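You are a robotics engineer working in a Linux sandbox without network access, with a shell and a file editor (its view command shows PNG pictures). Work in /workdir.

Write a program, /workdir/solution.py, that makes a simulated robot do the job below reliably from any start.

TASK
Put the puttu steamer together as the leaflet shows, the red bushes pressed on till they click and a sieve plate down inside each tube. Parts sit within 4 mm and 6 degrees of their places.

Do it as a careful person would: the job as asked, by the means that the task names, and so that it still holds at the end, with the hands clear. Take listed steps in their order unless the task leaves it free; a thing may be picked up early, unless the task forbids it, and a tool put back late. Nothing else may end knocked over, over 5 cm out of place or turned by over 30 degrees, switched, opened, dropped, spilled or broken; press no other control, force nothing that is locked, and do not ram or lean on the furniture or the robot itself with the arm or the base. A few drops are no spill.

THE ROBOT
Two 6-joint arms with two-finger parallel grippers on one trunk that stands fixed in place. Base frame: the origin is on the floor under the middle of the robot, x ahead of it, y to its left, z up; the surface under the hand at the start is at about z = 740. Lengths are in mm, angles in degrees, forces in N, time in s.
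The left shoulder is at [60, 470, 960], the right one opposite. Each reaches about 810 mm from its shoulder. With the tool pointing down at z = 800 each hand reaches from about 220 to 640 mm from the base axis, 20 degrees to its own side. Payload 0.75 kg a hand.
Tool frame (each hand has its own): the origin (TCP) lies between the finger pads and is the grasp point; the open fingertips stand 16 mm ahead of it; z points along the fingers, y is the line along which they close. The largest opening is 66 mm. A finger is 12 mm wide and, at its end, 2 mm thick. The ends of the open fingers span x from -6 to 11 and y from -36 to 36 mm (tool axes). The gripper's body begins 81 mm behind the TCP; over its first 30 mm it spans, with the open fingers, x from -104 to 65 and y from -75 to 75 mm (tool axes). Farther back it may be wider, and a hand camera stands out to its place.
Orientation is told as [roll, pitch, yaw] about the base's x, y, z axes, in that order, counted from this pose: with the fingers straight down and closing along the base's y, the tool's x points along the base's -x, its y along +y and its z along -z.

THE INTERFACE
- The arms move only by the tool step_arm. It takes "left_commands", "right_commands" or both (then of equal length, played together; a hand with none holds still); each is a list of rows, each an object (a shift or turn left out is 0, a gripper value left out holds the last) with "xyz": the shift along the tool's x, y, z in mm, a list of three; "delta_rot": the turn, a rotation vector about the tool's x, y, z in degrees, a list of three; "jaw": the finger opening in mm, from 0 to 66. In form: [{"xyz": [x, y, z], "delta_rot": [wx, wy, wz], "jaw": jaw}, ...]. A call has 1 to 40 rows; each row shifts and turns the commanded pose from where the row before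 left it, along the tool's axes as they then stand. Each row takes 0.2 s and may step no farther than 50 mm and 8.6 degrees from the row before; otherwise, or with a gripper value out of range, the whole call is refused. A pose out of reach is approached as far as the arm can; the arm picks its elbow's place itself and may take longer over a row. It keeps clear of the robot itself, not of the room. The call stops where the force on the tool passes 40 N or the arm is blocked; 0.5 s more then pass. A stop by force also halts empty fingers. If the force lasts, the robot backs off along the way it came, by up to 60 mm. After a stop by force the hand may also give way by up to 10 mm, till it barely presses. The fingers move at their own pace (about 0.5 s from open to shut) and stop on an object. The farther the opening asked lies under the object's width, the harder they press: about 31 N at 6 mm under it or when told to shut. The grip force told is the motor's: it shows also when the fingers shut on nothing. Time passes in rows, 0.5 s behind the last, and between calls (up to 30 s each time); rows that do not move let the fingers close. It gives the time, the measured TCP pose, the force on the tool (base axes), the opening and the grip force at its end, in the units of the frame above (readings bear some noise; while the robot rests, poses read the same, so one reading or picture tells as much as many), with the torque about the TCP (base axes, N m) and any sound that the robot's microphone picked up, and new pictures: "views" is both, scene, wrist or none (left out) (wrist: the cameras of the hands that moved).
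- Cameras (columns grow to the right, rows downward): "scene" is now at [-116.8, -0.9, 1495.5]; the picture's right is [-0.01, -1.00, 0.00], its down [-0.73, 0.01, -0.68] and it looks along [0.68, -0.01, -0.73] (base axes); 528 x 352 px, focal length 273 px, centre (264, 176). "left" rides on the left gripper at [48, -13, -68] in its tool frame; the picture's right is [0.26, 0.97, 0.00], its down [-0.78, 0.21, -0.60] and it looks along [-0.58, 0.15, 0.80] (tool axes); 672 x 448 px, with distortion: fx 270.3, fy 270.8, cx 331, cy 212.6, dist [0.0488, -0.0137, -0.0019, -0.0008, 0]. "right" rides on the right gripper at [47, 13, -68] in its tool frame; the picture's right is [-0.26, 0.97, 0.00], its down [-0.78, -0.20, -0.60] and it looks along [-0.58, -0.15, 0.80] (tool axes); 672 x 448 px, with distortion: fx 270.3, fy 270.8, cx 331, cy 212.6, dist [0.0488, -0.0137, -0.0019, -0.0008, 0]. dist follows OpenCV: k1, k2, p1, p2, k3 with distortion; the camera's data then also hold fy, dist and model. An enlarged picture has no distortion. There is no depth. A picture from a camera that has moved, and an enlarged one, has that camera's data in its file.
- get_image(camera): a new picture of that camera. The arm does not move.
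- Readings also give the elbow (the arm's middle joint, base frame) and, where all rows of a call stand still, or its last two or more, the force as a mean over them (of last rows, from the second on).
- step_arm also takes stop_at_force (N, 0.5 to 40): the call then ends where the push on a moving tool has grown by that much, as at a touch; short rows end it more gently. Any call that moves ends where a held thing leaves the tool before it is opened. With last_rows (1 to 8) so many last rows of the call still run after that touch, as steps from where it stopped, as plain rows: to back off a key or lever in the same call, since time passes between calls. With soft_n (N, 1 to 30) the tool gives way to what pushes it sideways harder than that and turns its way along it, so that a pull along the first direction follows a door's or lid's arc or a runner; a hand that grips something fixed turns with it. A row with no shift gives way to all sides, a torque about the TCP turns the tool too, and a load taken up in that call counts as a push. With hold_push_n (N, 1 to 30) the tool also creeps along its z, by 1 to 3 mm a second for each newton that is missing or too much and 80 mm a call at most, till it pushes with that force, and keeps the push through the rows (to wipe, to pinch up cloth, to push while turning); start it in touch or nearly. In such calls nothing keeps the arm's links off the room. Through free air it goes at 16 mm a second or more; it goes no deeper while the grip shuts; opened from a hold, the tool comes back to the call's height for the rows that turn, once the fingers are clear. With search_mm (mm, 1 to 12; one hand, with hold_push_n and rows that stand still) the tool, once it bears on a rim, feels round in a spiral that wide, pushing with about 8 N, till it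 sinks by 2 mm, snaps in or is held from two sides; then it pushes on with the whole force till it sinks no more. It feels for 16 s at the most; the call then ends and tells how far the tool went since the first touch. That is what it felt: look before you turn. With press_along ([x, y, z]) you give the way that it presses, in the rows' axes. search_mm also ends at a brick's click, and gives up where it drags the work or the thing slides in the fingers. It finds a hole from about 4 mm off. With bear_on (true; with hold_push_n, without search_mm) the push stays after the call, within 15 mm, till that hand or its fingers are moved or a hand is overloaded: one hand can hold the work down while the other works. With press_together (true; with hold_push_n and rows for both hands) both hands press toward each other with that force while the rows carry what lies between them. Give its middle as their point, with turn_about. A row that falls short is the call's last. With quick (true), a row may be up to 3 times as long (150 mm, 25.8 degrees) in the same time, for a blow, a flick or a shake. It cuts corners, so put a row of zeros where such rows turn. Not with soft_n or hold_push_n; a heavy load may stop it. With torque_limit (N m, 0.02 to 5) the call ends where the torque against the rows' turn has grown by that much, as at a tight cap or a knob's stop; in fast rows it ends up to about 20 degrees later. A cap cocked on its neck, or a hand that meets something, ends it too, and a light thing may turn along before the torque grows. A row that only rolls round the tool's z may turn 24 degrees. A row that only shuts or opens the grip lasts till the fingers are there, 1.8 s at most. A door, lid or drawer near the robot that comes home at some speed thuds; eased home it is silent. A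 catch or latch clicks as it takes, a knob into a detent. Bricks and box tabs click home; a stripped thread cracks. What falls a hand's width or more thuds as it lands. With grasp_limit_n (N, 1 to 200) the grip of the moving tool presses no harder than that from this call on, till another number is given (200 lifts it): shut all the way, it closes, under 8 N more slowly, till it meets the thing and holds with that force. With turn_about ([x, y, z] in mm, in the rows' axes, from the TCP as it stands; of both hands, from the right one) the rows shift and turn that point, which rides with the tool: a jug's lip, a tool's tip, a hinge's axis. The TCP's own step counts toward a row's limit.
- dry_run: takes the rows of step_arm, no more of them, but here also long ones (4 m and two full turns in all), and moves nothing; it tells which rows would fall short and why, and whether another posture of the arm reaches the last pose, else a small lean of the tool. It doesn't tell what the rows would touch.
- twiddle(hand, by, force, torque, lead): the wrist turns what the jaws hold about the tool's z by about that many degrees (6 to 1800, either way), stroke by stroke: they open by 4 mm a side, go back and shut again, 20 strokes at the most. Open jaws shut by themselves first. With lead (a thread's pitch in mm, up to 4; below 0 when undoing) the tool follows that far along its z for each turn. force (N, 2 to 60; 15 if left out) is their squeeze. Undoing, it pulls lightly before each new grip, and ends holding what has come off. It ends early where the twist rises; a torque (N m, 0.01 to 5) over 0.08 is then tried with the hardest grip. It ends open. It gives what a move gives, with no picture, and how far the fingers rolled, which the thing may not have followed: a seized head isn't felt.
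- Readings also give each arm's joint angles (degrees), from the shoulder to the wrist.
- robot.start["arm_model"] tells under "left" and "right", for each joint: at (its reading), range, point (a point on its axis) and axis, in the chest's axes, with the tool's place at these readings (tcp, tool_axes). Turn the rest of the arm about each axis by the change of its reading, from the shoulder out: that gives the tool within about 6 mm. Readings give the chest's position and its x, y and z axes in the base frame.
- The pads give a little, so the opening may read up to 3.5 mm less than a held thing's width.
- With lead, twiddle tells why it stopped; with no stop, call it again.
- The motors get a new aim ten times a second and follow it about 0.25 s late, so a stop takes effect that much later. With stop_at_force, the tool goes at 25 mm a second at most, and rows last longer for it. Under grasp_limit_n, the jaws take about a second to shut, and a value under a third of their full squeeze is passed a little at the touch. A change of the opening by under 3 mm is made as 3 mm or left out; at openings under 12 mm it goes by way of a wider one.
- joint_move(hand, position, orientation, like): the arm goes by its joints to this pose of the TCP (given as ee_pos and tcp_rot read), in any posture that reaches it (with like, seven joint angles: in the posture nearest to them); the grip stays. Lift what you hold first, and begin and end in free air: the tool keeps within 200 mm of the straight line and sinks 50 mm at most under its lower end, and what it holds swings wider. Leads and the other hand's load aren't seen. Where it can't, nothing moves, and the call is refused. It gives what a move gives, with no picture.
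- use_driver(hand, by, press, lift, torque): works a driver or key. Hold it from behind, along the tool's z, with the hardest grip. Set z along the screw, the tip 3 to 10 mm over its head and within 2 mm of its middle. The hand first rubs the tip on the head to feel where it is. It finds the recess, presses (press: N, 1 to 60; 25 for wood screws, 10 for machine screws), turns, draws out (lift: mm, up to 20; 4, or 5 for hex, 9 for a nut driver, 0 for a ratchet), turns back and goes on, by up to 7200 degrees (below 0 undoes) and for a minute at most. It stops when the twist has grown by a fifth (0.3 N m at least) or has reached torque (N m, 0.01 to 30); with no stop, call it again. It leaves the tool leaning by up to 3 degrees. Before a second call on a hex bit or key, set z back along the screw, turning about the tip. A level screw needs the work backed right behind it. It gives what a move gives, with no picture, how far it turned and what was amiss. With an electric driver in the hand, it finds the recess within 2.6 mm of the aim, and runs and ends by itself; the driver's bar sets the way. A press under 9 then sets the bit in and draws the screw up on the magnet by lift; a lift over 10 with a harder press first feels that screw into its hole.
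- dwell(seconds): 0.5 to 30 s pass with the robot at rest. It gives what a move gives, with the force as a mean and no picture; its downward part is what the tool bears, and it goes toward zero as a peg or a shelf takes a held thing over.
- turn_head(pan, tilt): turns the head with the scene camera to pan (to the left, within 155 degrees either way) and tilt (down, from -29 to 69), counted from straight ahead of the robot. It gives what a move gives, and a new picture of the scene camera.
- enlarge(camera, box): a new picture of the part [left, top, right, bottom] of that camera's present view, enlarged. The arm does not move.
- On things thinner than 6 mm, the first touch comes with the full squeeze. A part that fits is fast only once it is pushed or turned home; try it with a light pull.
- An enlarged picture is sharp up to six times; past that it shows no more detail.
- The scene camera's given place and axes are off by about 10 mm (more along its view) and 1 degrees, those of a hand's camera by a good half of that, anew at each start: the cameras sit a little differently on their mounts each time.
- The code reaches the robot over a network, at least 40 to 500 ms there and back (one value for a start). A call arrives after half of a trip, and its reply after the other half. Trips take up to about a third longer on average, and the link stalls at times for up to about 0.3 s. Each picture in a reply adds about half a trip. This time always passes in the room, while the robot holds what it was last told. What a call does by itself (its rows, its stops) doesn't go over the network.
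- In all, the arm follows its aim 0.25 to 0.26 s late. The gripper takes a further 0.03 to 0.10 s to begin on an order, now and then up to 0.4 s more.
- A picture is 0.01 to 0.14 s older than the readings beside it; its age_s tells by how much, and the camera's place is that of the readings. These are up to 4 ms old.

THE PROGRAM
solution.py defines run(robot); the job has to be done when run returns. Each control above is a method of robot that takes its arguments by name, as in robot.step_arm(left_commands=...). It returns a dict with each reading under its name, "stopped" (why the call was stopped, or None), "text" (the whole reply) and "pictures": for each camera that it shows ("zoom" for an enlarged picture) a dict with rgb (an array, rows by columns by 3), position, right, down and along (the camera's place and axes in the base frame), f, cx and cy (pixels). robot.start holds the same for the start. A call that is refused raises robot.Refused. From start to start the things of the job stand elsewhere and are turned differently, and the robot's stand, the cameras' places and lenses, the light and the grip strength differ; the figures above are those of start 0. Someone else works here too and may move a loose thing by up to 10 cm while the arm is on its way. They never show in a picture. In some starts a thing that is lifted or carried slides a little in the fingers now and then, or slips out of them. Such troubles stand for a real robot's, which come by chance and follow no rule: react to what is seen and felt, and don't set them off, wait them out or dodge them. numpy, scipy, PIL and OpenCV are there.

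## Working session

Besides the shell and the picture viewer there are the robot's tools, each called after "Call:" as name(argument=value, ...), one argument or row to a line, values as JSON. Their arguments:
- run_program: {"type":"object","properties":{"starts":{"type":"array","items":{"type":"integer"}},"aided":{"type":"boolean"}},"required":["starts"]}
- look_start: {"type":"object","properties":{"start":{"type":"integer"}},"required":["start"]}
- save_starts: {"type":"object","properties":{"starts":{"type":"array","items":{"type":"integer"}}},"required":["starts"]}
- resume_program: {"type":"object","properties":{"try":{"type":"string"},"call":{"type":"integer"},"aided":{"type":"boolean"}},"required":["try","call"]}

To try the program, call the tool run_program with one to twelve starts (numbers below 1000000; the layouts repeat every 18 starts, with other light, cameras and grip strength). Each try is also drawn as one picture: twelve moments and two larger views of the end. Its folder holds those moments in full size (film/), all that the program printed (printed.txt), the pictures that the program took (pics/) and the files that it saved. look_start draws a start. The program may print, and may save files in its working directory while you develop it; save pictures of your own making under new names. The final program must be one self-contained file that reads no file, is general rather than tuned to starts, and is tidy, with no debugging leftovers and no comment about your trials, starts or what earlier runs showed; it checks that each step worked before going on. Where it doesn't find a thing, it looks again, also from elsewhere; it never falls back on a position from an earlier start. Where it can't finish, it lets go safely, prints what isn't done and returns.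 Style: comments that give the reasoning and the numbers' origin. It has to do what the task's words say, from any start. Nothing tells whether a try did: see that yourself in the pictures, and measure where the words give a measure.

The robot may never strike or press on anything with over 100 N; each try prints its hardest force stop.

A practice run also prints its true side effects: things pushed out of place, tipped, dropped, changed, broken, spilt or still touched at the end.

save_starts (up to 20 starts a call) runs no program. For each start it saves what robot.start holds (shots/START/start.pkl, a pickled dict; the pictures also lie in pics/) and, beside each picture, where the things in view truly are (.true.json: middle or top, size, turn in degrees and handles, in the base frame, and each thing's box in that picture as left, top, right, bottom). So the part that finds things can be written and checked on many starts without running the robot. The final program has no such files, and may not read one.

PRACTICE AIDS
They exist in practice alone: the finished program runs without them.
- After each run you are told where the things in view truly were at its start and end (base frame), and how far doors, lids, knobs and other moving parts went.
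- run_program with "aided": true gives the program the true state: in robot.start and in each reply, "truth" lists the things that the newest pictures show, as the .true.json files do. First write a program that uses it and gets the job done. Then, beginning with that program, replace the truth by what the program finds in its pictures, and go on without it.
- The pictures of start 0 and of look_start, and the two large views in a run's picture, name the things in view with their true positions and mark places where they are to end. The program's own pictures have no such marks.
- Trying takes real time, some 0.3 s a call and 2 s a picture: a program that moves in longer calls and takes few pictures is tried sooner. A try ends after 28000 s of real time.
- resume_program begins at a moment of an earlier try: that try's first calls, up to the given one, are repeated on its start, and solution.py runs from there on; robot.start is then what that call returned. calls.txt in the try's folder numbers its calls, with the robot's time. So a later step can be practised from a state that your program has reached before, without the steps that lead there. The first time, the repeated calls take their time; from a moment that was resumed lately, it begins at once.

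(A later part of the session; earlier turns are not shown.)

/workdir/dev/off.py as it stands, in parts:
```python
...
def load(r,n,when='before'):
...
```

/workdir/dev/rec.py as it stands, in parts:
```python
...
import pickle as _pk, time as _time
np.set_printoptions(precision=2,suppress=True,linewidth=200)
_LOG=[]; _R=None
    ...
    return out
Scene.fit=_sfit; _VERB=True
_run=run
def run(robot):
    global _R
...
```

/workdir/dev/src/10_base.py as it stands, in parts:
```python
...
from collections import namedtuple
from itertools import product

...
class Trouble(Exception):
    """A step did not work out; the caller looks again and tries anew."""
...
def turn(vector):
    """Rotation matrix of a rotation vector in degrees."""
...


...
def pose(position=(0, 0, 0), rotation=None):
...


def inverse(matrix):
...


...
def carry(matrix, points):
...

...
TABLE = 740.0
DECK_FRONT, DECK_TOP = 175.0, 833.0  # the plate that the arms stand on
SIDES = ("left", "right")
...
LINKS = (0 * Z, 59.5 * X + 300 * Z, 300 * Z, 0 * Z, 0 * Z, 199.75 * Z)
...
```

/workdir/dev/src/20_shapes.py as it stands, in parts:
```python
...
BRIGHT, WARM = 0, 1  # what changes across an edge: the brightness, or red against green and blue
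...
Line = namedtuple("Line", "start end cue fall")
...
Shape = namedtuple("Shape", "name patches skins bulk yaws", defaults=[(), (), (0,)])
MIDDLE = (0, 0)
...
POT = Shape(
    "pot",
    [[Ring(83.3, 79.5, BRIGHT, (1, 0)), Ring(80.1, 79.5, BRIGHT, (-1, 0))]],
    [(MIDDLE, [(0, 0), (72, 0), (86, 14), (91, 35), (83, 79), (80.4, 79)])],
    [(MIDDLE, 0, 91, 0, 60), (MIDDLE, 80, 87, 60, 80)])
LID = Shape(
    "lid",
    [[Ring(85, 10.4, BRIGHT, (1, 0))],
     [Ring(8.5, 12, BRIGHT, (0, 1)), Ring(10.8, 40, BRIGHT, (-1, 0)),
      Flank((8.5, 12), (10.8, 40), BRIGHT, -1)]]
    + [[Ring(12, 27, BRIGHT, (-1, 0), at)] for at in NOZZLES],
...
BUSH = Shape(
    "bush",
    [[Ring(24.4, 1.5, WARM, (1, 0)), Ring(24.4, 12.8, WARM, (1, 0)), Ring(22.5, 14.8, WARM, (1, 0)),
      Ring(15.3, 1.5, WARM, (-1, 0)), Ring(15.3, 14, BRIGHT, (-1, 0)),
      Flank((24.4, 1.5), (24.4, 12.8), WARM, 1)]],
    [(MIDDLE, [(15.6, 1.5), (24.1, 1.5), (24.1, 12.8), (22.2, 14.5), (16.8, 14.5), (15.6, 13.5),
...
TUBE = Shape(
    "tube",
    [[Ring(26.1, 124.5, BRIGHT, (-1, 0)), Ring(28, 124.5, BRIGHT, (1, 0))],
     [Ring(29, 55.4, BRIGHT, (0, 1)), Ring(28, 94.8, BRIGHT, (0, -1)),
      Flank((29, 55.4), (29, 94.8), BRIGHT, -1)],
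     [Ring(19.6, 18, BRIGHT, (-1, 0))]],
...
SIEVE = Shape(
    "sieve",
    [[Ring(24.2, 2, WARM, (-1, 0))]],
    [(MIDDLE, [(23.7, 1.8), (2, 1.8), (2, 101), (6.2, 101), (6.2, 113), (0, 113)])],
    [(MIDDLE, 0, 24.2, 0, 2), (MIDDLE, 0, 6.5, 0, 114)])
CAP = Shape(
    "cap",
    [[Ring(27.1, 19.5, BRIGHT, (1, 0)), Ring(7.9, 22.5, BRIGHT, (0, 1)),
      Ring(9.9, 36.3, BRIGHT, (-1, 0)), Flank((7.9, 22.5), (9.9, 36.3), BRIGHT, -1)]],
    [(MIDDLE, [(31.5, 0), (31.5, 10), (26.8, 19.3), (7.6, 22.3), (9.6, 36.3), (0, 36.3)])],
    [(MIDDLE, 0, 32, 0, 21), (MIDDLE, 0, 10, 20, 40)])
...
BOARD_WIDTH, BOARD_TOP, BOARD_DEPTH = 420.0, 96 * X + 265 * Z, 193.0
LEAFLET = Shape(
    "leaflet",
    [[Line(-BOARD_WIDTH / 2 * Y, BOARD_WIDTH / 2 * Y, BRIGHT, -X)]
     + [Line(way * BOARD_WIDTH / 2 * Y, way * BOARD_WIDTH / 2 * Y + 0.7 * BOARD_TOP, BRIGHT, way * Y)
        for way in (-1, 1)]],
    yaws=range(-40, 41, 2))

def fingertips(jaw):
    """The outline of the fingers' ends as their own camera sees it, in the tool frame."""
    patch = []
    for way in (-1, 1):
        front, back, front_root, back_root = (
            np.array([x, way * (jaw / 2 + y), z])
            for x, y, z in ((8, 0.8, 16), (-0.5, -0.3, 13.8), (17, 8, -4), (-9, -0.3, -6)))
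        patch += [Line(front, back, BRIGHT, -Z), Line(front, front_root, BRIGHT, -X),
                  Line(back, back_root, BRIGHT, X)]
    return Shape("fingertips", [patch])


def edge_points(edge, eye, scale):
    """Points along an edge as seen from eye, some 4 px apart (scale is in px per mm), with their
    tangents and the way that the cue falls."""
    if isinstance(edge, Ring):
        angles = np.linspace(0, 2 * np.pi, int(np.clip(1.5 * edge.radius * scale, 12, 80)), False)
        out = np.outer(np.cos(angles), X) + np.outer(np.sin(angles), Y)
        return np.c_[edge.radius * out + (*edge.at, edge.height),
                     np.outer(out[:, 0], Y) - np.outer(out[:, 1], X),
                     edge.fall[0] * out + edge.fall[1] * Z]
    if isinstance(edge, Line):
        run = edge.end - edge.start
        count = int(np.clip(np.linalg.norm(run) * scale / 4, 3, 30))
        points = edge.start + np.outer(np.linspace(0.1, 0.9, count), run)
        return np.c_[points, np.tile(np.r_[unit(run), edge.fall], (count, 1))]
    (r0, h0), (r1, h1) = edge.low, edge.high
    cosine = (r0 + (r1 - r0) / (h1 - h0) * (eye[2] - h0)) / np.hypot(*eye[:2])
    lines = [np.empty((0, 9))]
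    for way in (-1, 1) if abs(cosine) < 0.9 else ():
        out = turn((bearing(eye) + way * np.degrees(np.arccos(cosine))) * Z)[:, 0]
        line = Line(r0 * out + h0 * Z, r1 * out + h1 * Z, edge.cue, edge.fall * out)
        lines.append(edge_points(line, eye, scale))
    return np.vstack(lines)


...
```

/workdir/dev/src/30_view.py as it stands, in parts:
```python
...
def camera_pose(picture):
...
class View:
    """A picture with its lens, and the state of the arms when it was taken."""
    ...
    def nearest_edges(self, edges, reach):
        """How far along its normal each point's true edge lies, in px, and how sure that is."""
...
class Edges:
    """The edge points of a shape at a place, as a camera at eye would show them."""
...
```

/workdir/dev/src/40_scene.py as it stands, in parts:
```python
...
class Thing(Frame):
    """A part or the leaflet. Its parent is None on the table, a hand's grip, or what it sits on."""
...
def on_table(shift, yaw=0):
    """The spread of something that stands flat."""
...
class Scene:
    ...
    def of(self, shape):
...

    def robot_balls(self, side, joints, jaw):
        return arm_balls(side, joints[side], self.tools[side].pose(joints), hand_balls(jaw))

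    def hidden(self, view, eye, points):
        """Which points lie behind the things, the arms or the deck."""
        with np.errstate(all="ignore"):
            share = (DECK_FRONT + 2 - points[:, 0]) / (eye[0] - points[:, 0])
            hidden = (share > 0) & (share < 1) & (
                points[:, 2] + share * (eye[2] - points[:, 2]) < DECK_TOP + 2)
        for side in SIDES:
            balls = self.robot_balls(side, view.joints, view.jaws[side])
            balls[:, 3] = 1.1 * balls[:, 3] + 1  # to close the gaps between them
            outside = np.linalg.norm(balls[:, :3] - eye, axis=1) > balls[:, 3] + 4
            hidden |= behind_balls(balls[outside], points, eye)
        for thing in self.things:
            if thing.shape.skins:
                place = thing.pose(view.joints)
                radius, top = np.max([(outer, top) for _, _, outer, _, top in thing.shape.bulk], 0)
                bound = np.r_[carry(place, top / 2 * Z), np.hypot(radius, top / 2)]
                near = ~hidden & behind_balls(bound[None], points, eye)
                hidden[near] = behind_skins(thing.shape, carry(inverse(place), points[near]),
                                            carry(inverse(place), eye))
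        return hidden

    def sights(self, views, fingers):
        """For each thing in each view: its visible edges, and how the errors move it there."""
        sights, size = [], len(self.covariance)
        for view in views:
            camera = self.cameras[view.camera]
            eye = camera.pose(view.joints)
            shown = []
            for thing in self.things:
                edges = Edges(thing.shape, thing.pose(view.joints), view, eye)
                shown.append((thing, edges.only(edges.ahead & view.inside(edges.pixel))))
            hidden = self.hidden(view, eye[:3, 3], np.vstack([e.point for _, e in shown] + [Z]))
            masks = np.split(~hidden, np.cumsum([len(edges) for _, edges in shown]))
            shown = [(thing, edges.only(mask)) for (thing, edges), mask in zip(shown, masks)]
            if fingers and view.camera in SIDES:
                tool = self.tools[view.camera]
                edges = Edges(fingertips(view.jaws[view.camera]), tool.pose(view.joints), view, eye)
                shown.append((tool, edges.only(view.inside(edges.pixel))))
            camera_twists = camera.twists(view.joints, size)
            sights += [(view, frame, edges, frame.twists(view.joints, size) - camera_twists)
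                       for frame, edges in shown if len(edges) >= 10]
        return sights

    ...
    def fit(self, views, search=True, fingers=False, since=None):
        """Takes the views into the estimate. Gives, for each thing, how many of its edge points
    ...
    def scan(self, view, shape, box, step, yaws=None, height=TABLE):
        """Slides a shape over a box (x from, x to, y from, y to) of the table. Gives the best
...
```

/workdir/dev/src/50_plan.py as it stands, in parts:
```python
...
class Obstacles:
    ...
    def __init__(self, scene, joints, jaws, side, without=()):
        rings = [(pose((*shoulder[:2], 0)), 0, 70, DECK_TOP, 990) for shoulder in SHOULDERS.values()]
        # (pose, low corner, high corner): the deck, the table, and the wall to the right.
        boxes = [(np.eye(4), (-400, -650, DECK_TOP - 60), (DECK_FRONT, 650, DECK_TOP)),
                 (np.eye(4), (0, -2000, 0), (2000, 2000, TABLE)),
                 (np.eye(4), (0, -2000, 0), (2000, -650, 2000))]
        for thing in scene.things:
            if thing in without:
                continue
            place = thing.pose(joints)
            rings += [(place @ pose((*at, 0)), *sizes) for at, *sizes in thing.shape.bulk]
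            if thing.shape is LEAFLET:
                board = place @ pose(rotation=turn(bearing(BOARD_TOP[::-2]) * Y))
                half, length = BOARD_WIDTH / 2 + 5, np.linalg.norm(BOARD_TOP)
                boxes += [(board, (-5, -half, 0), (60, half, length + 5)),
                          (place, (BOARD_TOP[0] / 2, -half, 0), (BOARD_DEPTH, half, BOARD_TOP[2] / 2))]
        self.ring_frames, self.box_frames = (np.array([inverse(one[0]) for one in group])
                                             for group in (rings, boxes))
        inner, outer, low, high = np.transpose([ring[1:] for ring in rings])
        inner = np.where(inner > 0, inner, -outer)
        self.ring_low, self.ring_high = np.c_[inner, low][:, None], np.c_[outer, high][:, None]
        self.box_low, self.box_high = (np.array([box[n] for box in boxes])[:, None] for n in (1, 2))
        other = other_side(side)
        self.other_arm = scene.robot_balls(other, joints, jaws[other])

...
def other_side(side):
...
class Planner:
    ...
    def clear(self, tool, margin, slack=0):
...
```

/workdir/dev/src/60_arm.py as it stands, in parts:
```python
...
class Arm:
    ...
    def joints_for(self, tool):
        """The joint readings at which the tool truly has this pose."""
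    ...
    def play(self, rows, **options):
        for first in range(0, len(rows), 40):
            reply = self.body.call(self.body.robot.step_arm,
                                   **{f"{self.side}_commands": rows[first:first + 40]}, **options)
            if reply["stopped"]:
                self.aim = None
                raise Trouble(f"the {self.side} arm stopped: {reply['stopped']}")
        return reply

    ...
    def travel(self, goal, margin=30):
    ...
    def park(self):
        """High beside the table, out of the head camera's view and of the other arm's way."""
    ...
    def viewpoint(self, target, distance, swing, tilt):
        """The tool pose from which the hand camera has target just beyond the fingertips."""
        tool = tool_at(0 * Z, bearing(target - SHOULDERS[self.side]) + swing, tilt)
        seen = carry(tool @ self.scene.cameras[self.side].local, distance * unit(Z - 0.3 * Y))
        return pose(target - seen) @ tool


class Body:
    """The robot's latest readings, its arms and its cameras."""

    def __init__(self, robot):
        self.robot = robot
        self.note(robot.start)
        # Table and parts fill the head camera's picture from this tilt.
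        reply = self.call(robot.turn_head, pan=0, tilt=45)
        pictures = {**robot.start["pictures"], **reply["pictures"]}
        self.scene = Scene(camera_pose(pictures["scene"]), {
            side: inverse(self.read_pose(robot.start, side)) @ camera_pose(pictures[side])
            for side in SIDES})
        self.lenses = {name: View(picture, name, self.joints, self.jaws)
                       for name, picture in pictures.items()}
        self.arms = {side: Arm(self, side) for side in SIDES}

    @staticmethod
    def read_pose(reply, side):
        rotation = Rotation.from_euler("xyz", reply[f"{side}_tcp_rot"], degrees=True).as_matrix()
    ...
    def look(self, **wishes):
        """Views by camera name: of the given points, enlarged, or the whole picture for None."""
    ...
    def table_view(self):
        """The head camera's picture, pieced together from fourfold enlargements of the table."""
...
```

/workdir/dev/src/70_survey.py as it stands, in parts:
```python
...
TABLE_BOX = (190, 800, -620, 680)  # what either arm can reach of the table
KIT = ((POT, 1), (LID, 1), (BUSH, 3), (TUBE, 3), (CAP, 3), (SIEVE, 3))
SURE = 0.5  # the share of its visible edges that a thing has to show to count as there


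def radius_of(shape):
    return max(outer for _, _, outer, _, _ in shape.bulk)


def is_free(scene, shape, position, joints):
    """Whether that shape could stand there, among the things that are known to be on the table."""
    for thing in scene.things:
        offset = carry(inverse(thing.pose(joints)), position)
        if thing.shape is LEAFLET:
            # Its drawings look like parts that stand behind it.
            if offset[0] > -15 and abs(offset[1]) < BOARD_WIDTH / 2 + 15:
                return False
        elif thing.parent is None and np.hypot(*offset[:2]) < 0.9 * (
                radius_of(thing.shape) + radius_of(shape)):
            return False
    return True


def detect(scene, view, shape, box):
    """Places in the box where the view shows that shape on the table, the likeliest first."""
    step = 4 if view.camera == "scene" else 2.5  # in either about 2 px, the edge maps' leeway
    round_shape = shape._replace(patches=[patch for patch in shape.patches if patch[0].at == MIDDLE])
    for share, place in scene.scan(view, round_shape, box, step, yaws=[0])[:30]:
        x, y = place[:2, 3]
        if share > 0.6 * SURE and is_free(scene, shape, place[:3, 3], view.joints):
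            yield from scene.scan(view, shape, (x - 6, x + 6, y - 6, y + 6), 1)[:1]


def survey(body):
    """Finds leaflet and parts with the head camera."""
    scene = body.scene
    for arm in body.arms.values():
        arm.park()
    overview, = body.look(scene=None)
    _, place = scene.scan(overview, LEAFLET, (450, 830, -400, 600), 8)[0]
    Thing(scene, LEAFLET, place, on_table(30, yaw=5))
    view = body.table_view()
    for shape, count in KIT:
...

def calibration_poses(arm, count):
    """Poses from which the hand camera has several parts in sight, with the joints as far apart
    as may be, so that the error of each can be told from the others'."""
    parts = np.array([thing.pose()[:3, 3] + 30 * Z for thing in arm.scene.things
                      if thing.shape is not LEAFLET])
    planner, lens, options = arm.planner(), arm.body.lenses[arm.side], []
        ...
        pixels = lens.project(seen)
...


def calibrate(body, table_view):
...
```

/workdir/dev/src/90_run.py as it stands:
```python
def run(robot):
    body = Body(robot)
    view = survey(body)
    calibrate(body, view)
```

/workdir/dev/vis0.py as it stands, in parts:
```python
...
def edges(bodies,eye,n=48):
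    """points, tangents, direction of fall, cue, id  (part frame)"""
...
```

View /workdir/pics/a.png

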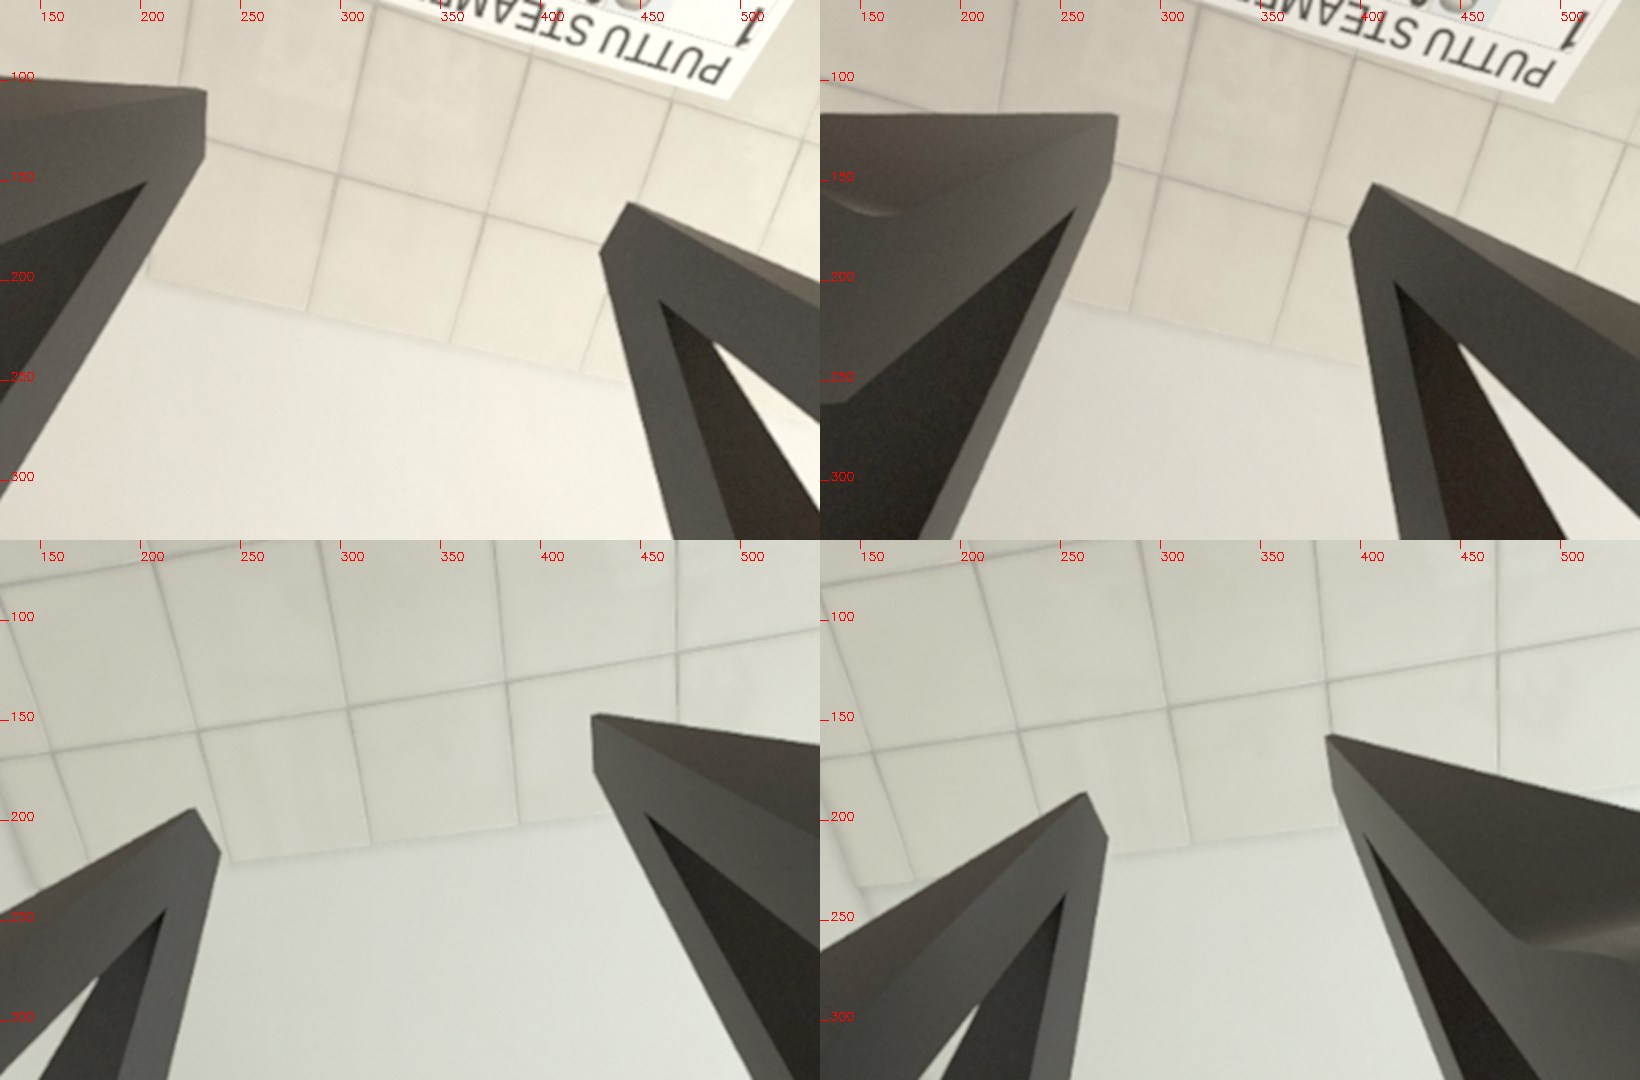

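```bash
cd /workdir/dev; cat > t2.py <<'E'
from off import *
from scipy.optimize import least_squares
log,fing=pickle.load(open('/workdir/runs/008_start0/log.pkl','rb'))
V={};M={}
for i,(h,jaw,ps,pic) in enumerate(fing):
    v=View(pic,h,None,None); v.rgb=pic['rgb']; V[i]=(h,jaw,v); M[h]=inverse(pose(ps[0],ps[1]))@camera_pose(pic)
print(M['left'][:3,3],M['right'][:3,3])
# (view, finger way, line, p0, p1)
obs=[(0,-1,0,(230,104),(130,98)),(0,-1,1,(233,106),(232,138)),(0,-1,2,(232,138),(130,309)),(0,1,0,(444,161),(540,201)),(0,1,1,(444,161),(430,186)),(0,1,2,(430,186),(466,330)),
(2,-1,0,(278,117),(130,117)),(2,-1,1,(279,118),(275,149)),(2,-1,2,(275,149),(196,330)),(2,1,0,(407,152),(540,212)),(2,1,1,(407,152),(394,178)),(2,1,2,(394,178),(419,330)),
(5,-1,0,(226,194),(130,247)),(5,-1,1,(227,194),(240,216)),(5,-1,2,(240,216),(213,330)),(5,1,0,(429,146),(540,162)),(5,1,1,(425,148),(427,176)),(5,1,2,(427,176),(506,330)),
(7,-1,0,(262,186),(130,265)),(7,-1,1,(263,186),(274,208)),(7,-1,2,(274,208),(255,330)),(7,1,0,(386,157),(540,195)),(7,1,1,(383,158),(386,183)),(7,1,2,(386,183),(446,330))]
def lines(x):
    return [((x[0],x[1],16),(x[2],x[3],-4)),((8,x[4],x[5]),(-0.5,x[6],x[7])),((x[8],x[9],14),(x[10],x[11],-6))]
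def eye(x,h):
    e=x[12:18] if h=='left' else x[18:24]
    return M[h]@pose(e[:3],turn(e[3:]))
def seg(x,i,w,l):
    h,jaw,v=V[i]; P=np.array(lines(x)[l],float); P[:,1]=w*(jaw/2+P[:,1]); return carry(inverse(eye(x,h)),P)
def ray(v,p):
    return np.c_[cv2.undistortPoints(np.array(p,float)[:,None],np.array([[v.focal[0],0,v.centre[0]],[0,v.focal[1],v.centre[1]],[0,0,1]]),np.array(v.distortion,float))[:,0],np.ones(len(p))]
def res(x,O):
    r=[]
    for i,w,l,R in O:
        a,b=seg(x,i,w,l); n=np.cross(a,b); n/=np.hypot(*n[:2]); r.append(R@n*270/0.3/np.sqrt(len(R)/2))
    e=x[12:].reshape(2,6)/[4,4,7,.6,.6,.6]
    return np.concatenate(r+[e.ravel(),[(x[5]-16)*5,(x[0]-8)*2]])
O=[(i,w,l,ray(V[i][2],[a,b])) for i,w,l,a,b in obs]
x=np.r_[8,2,17,8,0,16,0,14,-.5,0,-9,0,np.zeros(12)]
x=least_squares(res,x,args=(O,)).x; print(x)
for it in range(4):
    O=[]
    for i,(h,jaw,v) in V.items():
        if jaw<30: continue
        for w in(-1,1):
            for l in range(3):
                P=np.array(lines(x)[l],float); P[:,1]=w*(jaw/2+P[:,1])
                e=Edges(Shape('f',[[Line(P[0],P[1],BRIGHT,[-X,-Z,X][l])]]),np.eye(4),v,eye(x,h))
                o,s=v.nearest_edges(e,4); k=s>.5
                if k.sum()>1: O.append((i,w,l,ray(v,(e.pixel+o[:,None]*e.normal)[k])))
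                else: print('none',i,w,l)
    r=least_squares(res,x,args=(O,),loss='soft_l1'); x=r.x
print(np.array(lines(x)),x[12:].reshape(2,6))
for o in O: print(o[:3],len(o[3]),(res(x,[o])[:len(o[3])]*0.3*np.sqrt(len(o[3])/2))[[0,-1]],end=';')
for h in SIDES: print(h,eye(x,h)[:3,3])
E
python3 t2.py
```

```text
[ 48.03 -12.73 -67.35] [ 47.92  12.01 -68.28]
[ 8.08  2.29 12.58 10.2   0.23 15.99  0.07 15.71 -1.82  0.26 -9.31  2.35 -2.54  6.03  8.77 -0.54  0.07 -0.16  2.06 -3.92  4.12  0.31 -0.19 -0.42]
[[[ 8.05  1.76 16.  ]
  [12.3  10.07 -4.  ]]

 [[ 8.    0.21 15.99]
  [-0.5   0.05 15.64]]

 [[-2.01  0.17 14.  ]
  [-9.1   2.12 -6.  ]]] [[-2.28  6.79  8.84 -0.27 -0.05 -0.13]
 [ 2.48 -3.96  4.4   0.09 -0.34 -0.4 ]]
(0, -1, 0) 13 [ 0.24 -0.3 ];(0, -1, 1) 5 [-0.01 -0.02];(0, -1, 2) 12 [-0.19 -0.2 ];(0, 1, 0) 13 [ 0.41 -0.07];(0, 1, 1) 5 [-0.07 -0.01];(0, 1, 2) 12 [-0.01  0.08];(1, -1, 0) 13 [ 0.16 -0.01];(1, -1, 1) 5 [0.2  0.03];(1, -1, 2) 12 [0.04 0.03];(1, 1, 0) 13 [ 0.35 -0.05];(1, 1, 1) 5 [-0.15 -0.06];(1, 1, 2) 12 [-0.06 -0.11];(2, -1, 0) 13 [0.13 0.09];(2, -1, 1) 5 [-0.05  0.04];(2, -1, 2) 12 [0.   0.07];(2, 1, 0) 13 [0.2 0. ];(2, 1, 1) 5 [0.17 0.01];(2, 1, 2) 12 [0.01 0.02];(5, -1, 0) 13 [0.05 0.03];(5, -1, 1) 5 [-0.06 -0.13];(5, -1, 2) 12 [-0.05 -0.08];(5, 1, 0) 13 [-0.04  0.05];(5, 1, 1) 5 [ 0.1  -0.01];(5, 1, 2) 12 [-0.07  0.19];(6, -1, 0) 13 [0.04 0.05];(6, -1, 1) 5 [0.04 0.08];(6, -1, 2) 12 [0.19 0.08];(6, 1, 0) 13 [0.04 0.  ];(6, 1, 1) 5 [-0.11 -0.04];(6, 1, 2) 12 [-0.13 -0.03];(7, -1, 0) 13 [-0.1  -0.07];(7, -1, 1) 5 [-0.13 -0.06];(7, -1, 2) 12 [0.05 0.1 ];(7, 1, 0) 13 [0.14 0.  ];(7, 1, 1) 5 [-0.02  0.05];(7, 1, 2) 12 [0.17 0.06];left [ 37.07 -12.19 -64.31]
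right [ 47.82  14.56 -62.39]
```

```bash
cd /workdir/dev; python3 - <<'E'
import re
def sub(f,a,b):
    s=open('src/'+f).read(); assert s.count(a)==1,(f,a,s.count(a)); open('src/'+f,'w').write(s.replace(a,b))
s=open('src/20_shapes.py').read()
a=s.index('def fingertips'); b=s.index('def edge_points')
s=s[:a]+'''def fingertips(jaw):
    """The outline of the fingers' ends as their own camera sees it, in the tool frame: front, tip
    and back, triangulated at several openings. The second figure counts from the pad outward."""
    lines = (((8.05, 1.76, 16), (12.3, 10.07, -4), -X), ((8, 0.2, 16), (-0.5, 0.05, 15.65), -Z),
             ((-2, 0.17, 14), (-9.1, 2.12, -6), X))
    return Shape("fingertips", [
        [Line(*(np.array([start, end]) + jaw / 2 * Y) * (1, way, 1), BRIGHT, fall)
         for start, end, fall in lines] for way in (-1, 1)])


'''+s[b:]
open('src/20_shapes.py','w').write(s)
sub('20_shapes.py','''def fingertips(jaw):''','''KIT = ((POT, 1), (LID, 1), (BUSH, 3), (TUBE, 3), (CAP, 3), (SIEVE, 3))


def size_of(shape):
    """A part's radius and height."""
    return np.max([(outer, top) for _, _, outer, _, top in shape.bulk], 0)


def fingertips(jaw):''')
sub('40_scene.py','''                radius, top = np.max([(outer, top) for _, _, outer, _, top in thing.shape.bulk], 0)
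''','''                radius, top = size_of(thing.shape)
''')
sub('40_scene.py','''    def robot_balls(''','''    def missing(self):
        """The shapes of which some part is not known to be anywhere."""
        return [shape for shape, count in KIT if len(self.of(shape)) < count]

    def robot_balls(''')
sub('40_scene.py','def hidden(self, view, eye, points):','def hidden(self, joints, jaws, eye, points):')
sub('40_scene.py','self.robot_balls(side, view.joints, view.jaws[side])','self.robot_balls(side, joints, jaws[side])')
sub('40_scene.py','''                place = thing.pose(view.joints)
                radius''','''                place = thing.pose(joints)
                radius''')
sub('40_scene.py','''            hidden = self.hidden(view, eye[:3, 3], np.vstack([e.point for _, e in shown] + [Z]))
''','''            hidden = self.hidden(view.joints, view.jaws, eye[:3, 3],
                                 np.vstack([edges.point for _, edges in shown]))
''')
sub('50_plan.py','''        # (pose, low corner, high corner): the deck, the table, and the wall to the right.
        boxes = [(np.eye(4), (-400, -650, DECK_TOP - 60), (DECK_FRONT, 650, DECK_TOP)),
                 (np.eye(4), (0, -2000, 0), (2000, 2000, TABLE)),
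''','''        # (pose, low corner, high corner): the deck, the table, the trunk and the wall to the right.
        # While a part is missing, it may stand anywhere on the table.
        floor = TABLE + max([size_of(shape)[1] for shape in scene.missing()], default=0)
        boxes = [(np.eye(4), (-400, -650, DECK_TOP - 60), (DECK_FRONT, 650, DECK_TOP)),
                 (np.eye(4), (0, -2000, 0), (2000, 2000, floor)),
                 (np.eye(4), (-400, -280, 0), (20, 280, 2000)),
''')
sub('60_arm.py','''            if reply["stopped"]:
                self.aim = None
                raise Trouble(f"the {self.side} arm stopped: {reply['stopped']}")
''','''            if reply["stopped"] or "out of reach" in reply["text"]:
                self.aim = None
                raise Trouble(f"the {self.side} arm stopped: {reply['stopped'] or 'out of reach'}")
''')
sub('60_arm.py','''        return pose(target - seen) @ tool

''','''        return pose(target - seen) @ tool

    def face(self, points, distance):
        """Goes to where the hand camera has most of these points in sight. Tells if it could."""
        body, planner, options = self.body, self.planner(), []
        for swing, tilt in product(range(-150, 151, 30), range(-30, 41, 14)):
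            tool = self.viewpoint(points.mean(0), distance, swing, tilt)
            if planner.clear(tool, 40, slack=-5):
                joints = {**body.joints, self.side: self.joints_for(tool)}
                eye = self.scene.cameras[self.side].pose(joints)[:3, 3]
                hidden = self.scene.hidden(joints, body.jaws, eye, points).mean()
                way = np.linalg.norm(joints[self.side] - body.joints[self.side])
                options.append((hidden + way / 1000, tool))
        for cost, tool in sorted(options, key=lambda option: option[0])[:3]:
            if cost < 0.75:
                with suppress(Trouble):
                    self.travel(tool, margin=40)
                    return True
        return False

''')
sub('10_base.py','from itertools','from contextlib import suppress\nfrom itertools')
s=open('src/70_survey.py').read()
a=s.index('KIT = '); b=s.index('def calibration_poses')
s=s[:a]+'''SURE = 0.5  # the share of its visible edges that a thing has to show to count as there


def is_free(scene, shape, position, joints):
    """Whether that shape could stand there, among the things that are known to be on the table."""
    for thing in scene.things:
        offset = carry(inverse(thing.pose(joints)), position)
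        if thing.shape is LEAFLET:
            # Its drawings look like parts that stand behind it.
            if offset[0] > -15 and abs(offset[1]) < BOARD_WIDTH / 2 + 15:
                return False
        elif thing.parent is None and np.hypot(*offset[:2]) < 0.9 * (
                size_of(thing.shape)[0] + size_of(shape)[0]):
            return False
    return True


def detect(scene, view, box, spread):
    """Adds to the scene those missing parts that the view shows standing in the box."""
    step = 4 if view.camera == "scene" else 2.5  # in either about 2 px, the edge maps' leeway
    for shape in scene.missing():
        round_shape = shape._replace(patches=[one for one in shape.patches if one[0].at == MIDDLE])
        found = []
        for share, place in scene.scan(view, round_shape, box, step, yaws=[0])[:30]:
            x, y = place[:2, 3]
            if share > 0.6 * SURE and is_free(scene, shape, place[:3, 3], view.joints):
                found += scene.scan(view, shape, (x - 6, x + 6, y - 6, y + 6), 1)[:1]
        for share, place in sorted(found, key=lambda one: -one[0]):
            if is_free(scene, shape, place[:3, 3], view.joints):
                debug("detect", view.camera, shape.name, round(float(share), 2), place[:2, 3].round())
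                if share > SURE and shape in scene.missing():
                    Thing(scene, shape, place, on_table(spread, yaw=5 * (shape is LID)))


def survey(body):
    """Finds leaflet and parts with the head camera, which is not yet calibrated."""
    for arm in body.arms.values():
        arm.park()
    overview, = body.look(scene=None)
    _, place = body.scene.scan(overview, LEAFLET, (450, 830, -400, 600), 8)[0]
    Thing(body.scene, LEAFLET, place, on_table(30, yaw=5))
    view = body.table_view()
    detect(body.scene, view, TABLE_BOX, spread=30)
    return view


def seek_by_hand(body):
    """Sweeps the table with the hand cameras till no part is missing, beginning with the strip
    that the deck hides from the head."""
    for x, y in product((230, 400, 570), (570, 400, 230, 60, -110, -280, -450)):
        if not body.scene.missing():
            break
        arm = body.arms["left" if y > 0 else "right"]
        body.arms[other_side(arm.side)].park()
        if arm.face(np.array(list(product((x - 25, x + 25), (y - 60, y + 60), [TABLE + 10]))), 330):
            view, = body.look(**{arm.side: None})
            detect(body.scene, view, (max(x - 110, TABLE_BOX[0]), x + 110, y - 120, y + 120), spread=4)
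            body.scene.fit([view])


'''+s[b:]
open('src/70_survey.py','w').write(s)
open('src/90_run.py','w').write('''def run(robot):
    body = Body(robot)
    view = survey(body)
    calibrate(body, view)
    seek_by_hand(body)
    report(body)
''')
s=open('rec.py').read()
s=s.replace("_run=run\n",'''_TN={'steamer pot':'pot','nozzle lid':'lid','rubber bush':'bush','puttu tube':'tube','sieve plate':'sieve','vented cap':'cap','leaflet':'leaflet'}
def debug(*a): print(f'[{_R.n}]',*a)
def _err(body,t):
    P=t.pose(body.joints); c=carry(P,size_of(t.shape)[1]/2*Z); T=[x for x in _R.truth if _TN.get(x['name'])==t.shape.name]
    if not T: return None,None
    x=min(T,key=lambda x:np.linalg.norm(c-x['centre'])); return c-x['centre'],x
def report(body):
    for a in body.arms.values(): a.park()
    _R.get_image(camera='scene')
    print('missing',[s.name for s in body.scene.missing()],'errs',' '.join(f"{t.shape.name}{np.round(_err(body,t)[0],1)}" for t in body.scene.things if t.shape is not LEAFLET and _err(body,t)[0] is not None))
    for h in SIDES: print(h,'tool',body.scene.tools[h].local[:3,3]-LINKS[5],'cam',body.scene.cameras[h].local[:3,3])
_run=run
''').replace("_VERB=True","_VERB=False")
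open('rec.py','w').write(s)
s=open('off.py').read()
s=s.replace("np.set_printoptions","def debug(*a): print(*a)\nnp.set_printoptions",1)
open('off.py','w').write(s)
E
grep -n "radius_of" src/*.py; ./build.sh dev
```

```text
(no output)
```

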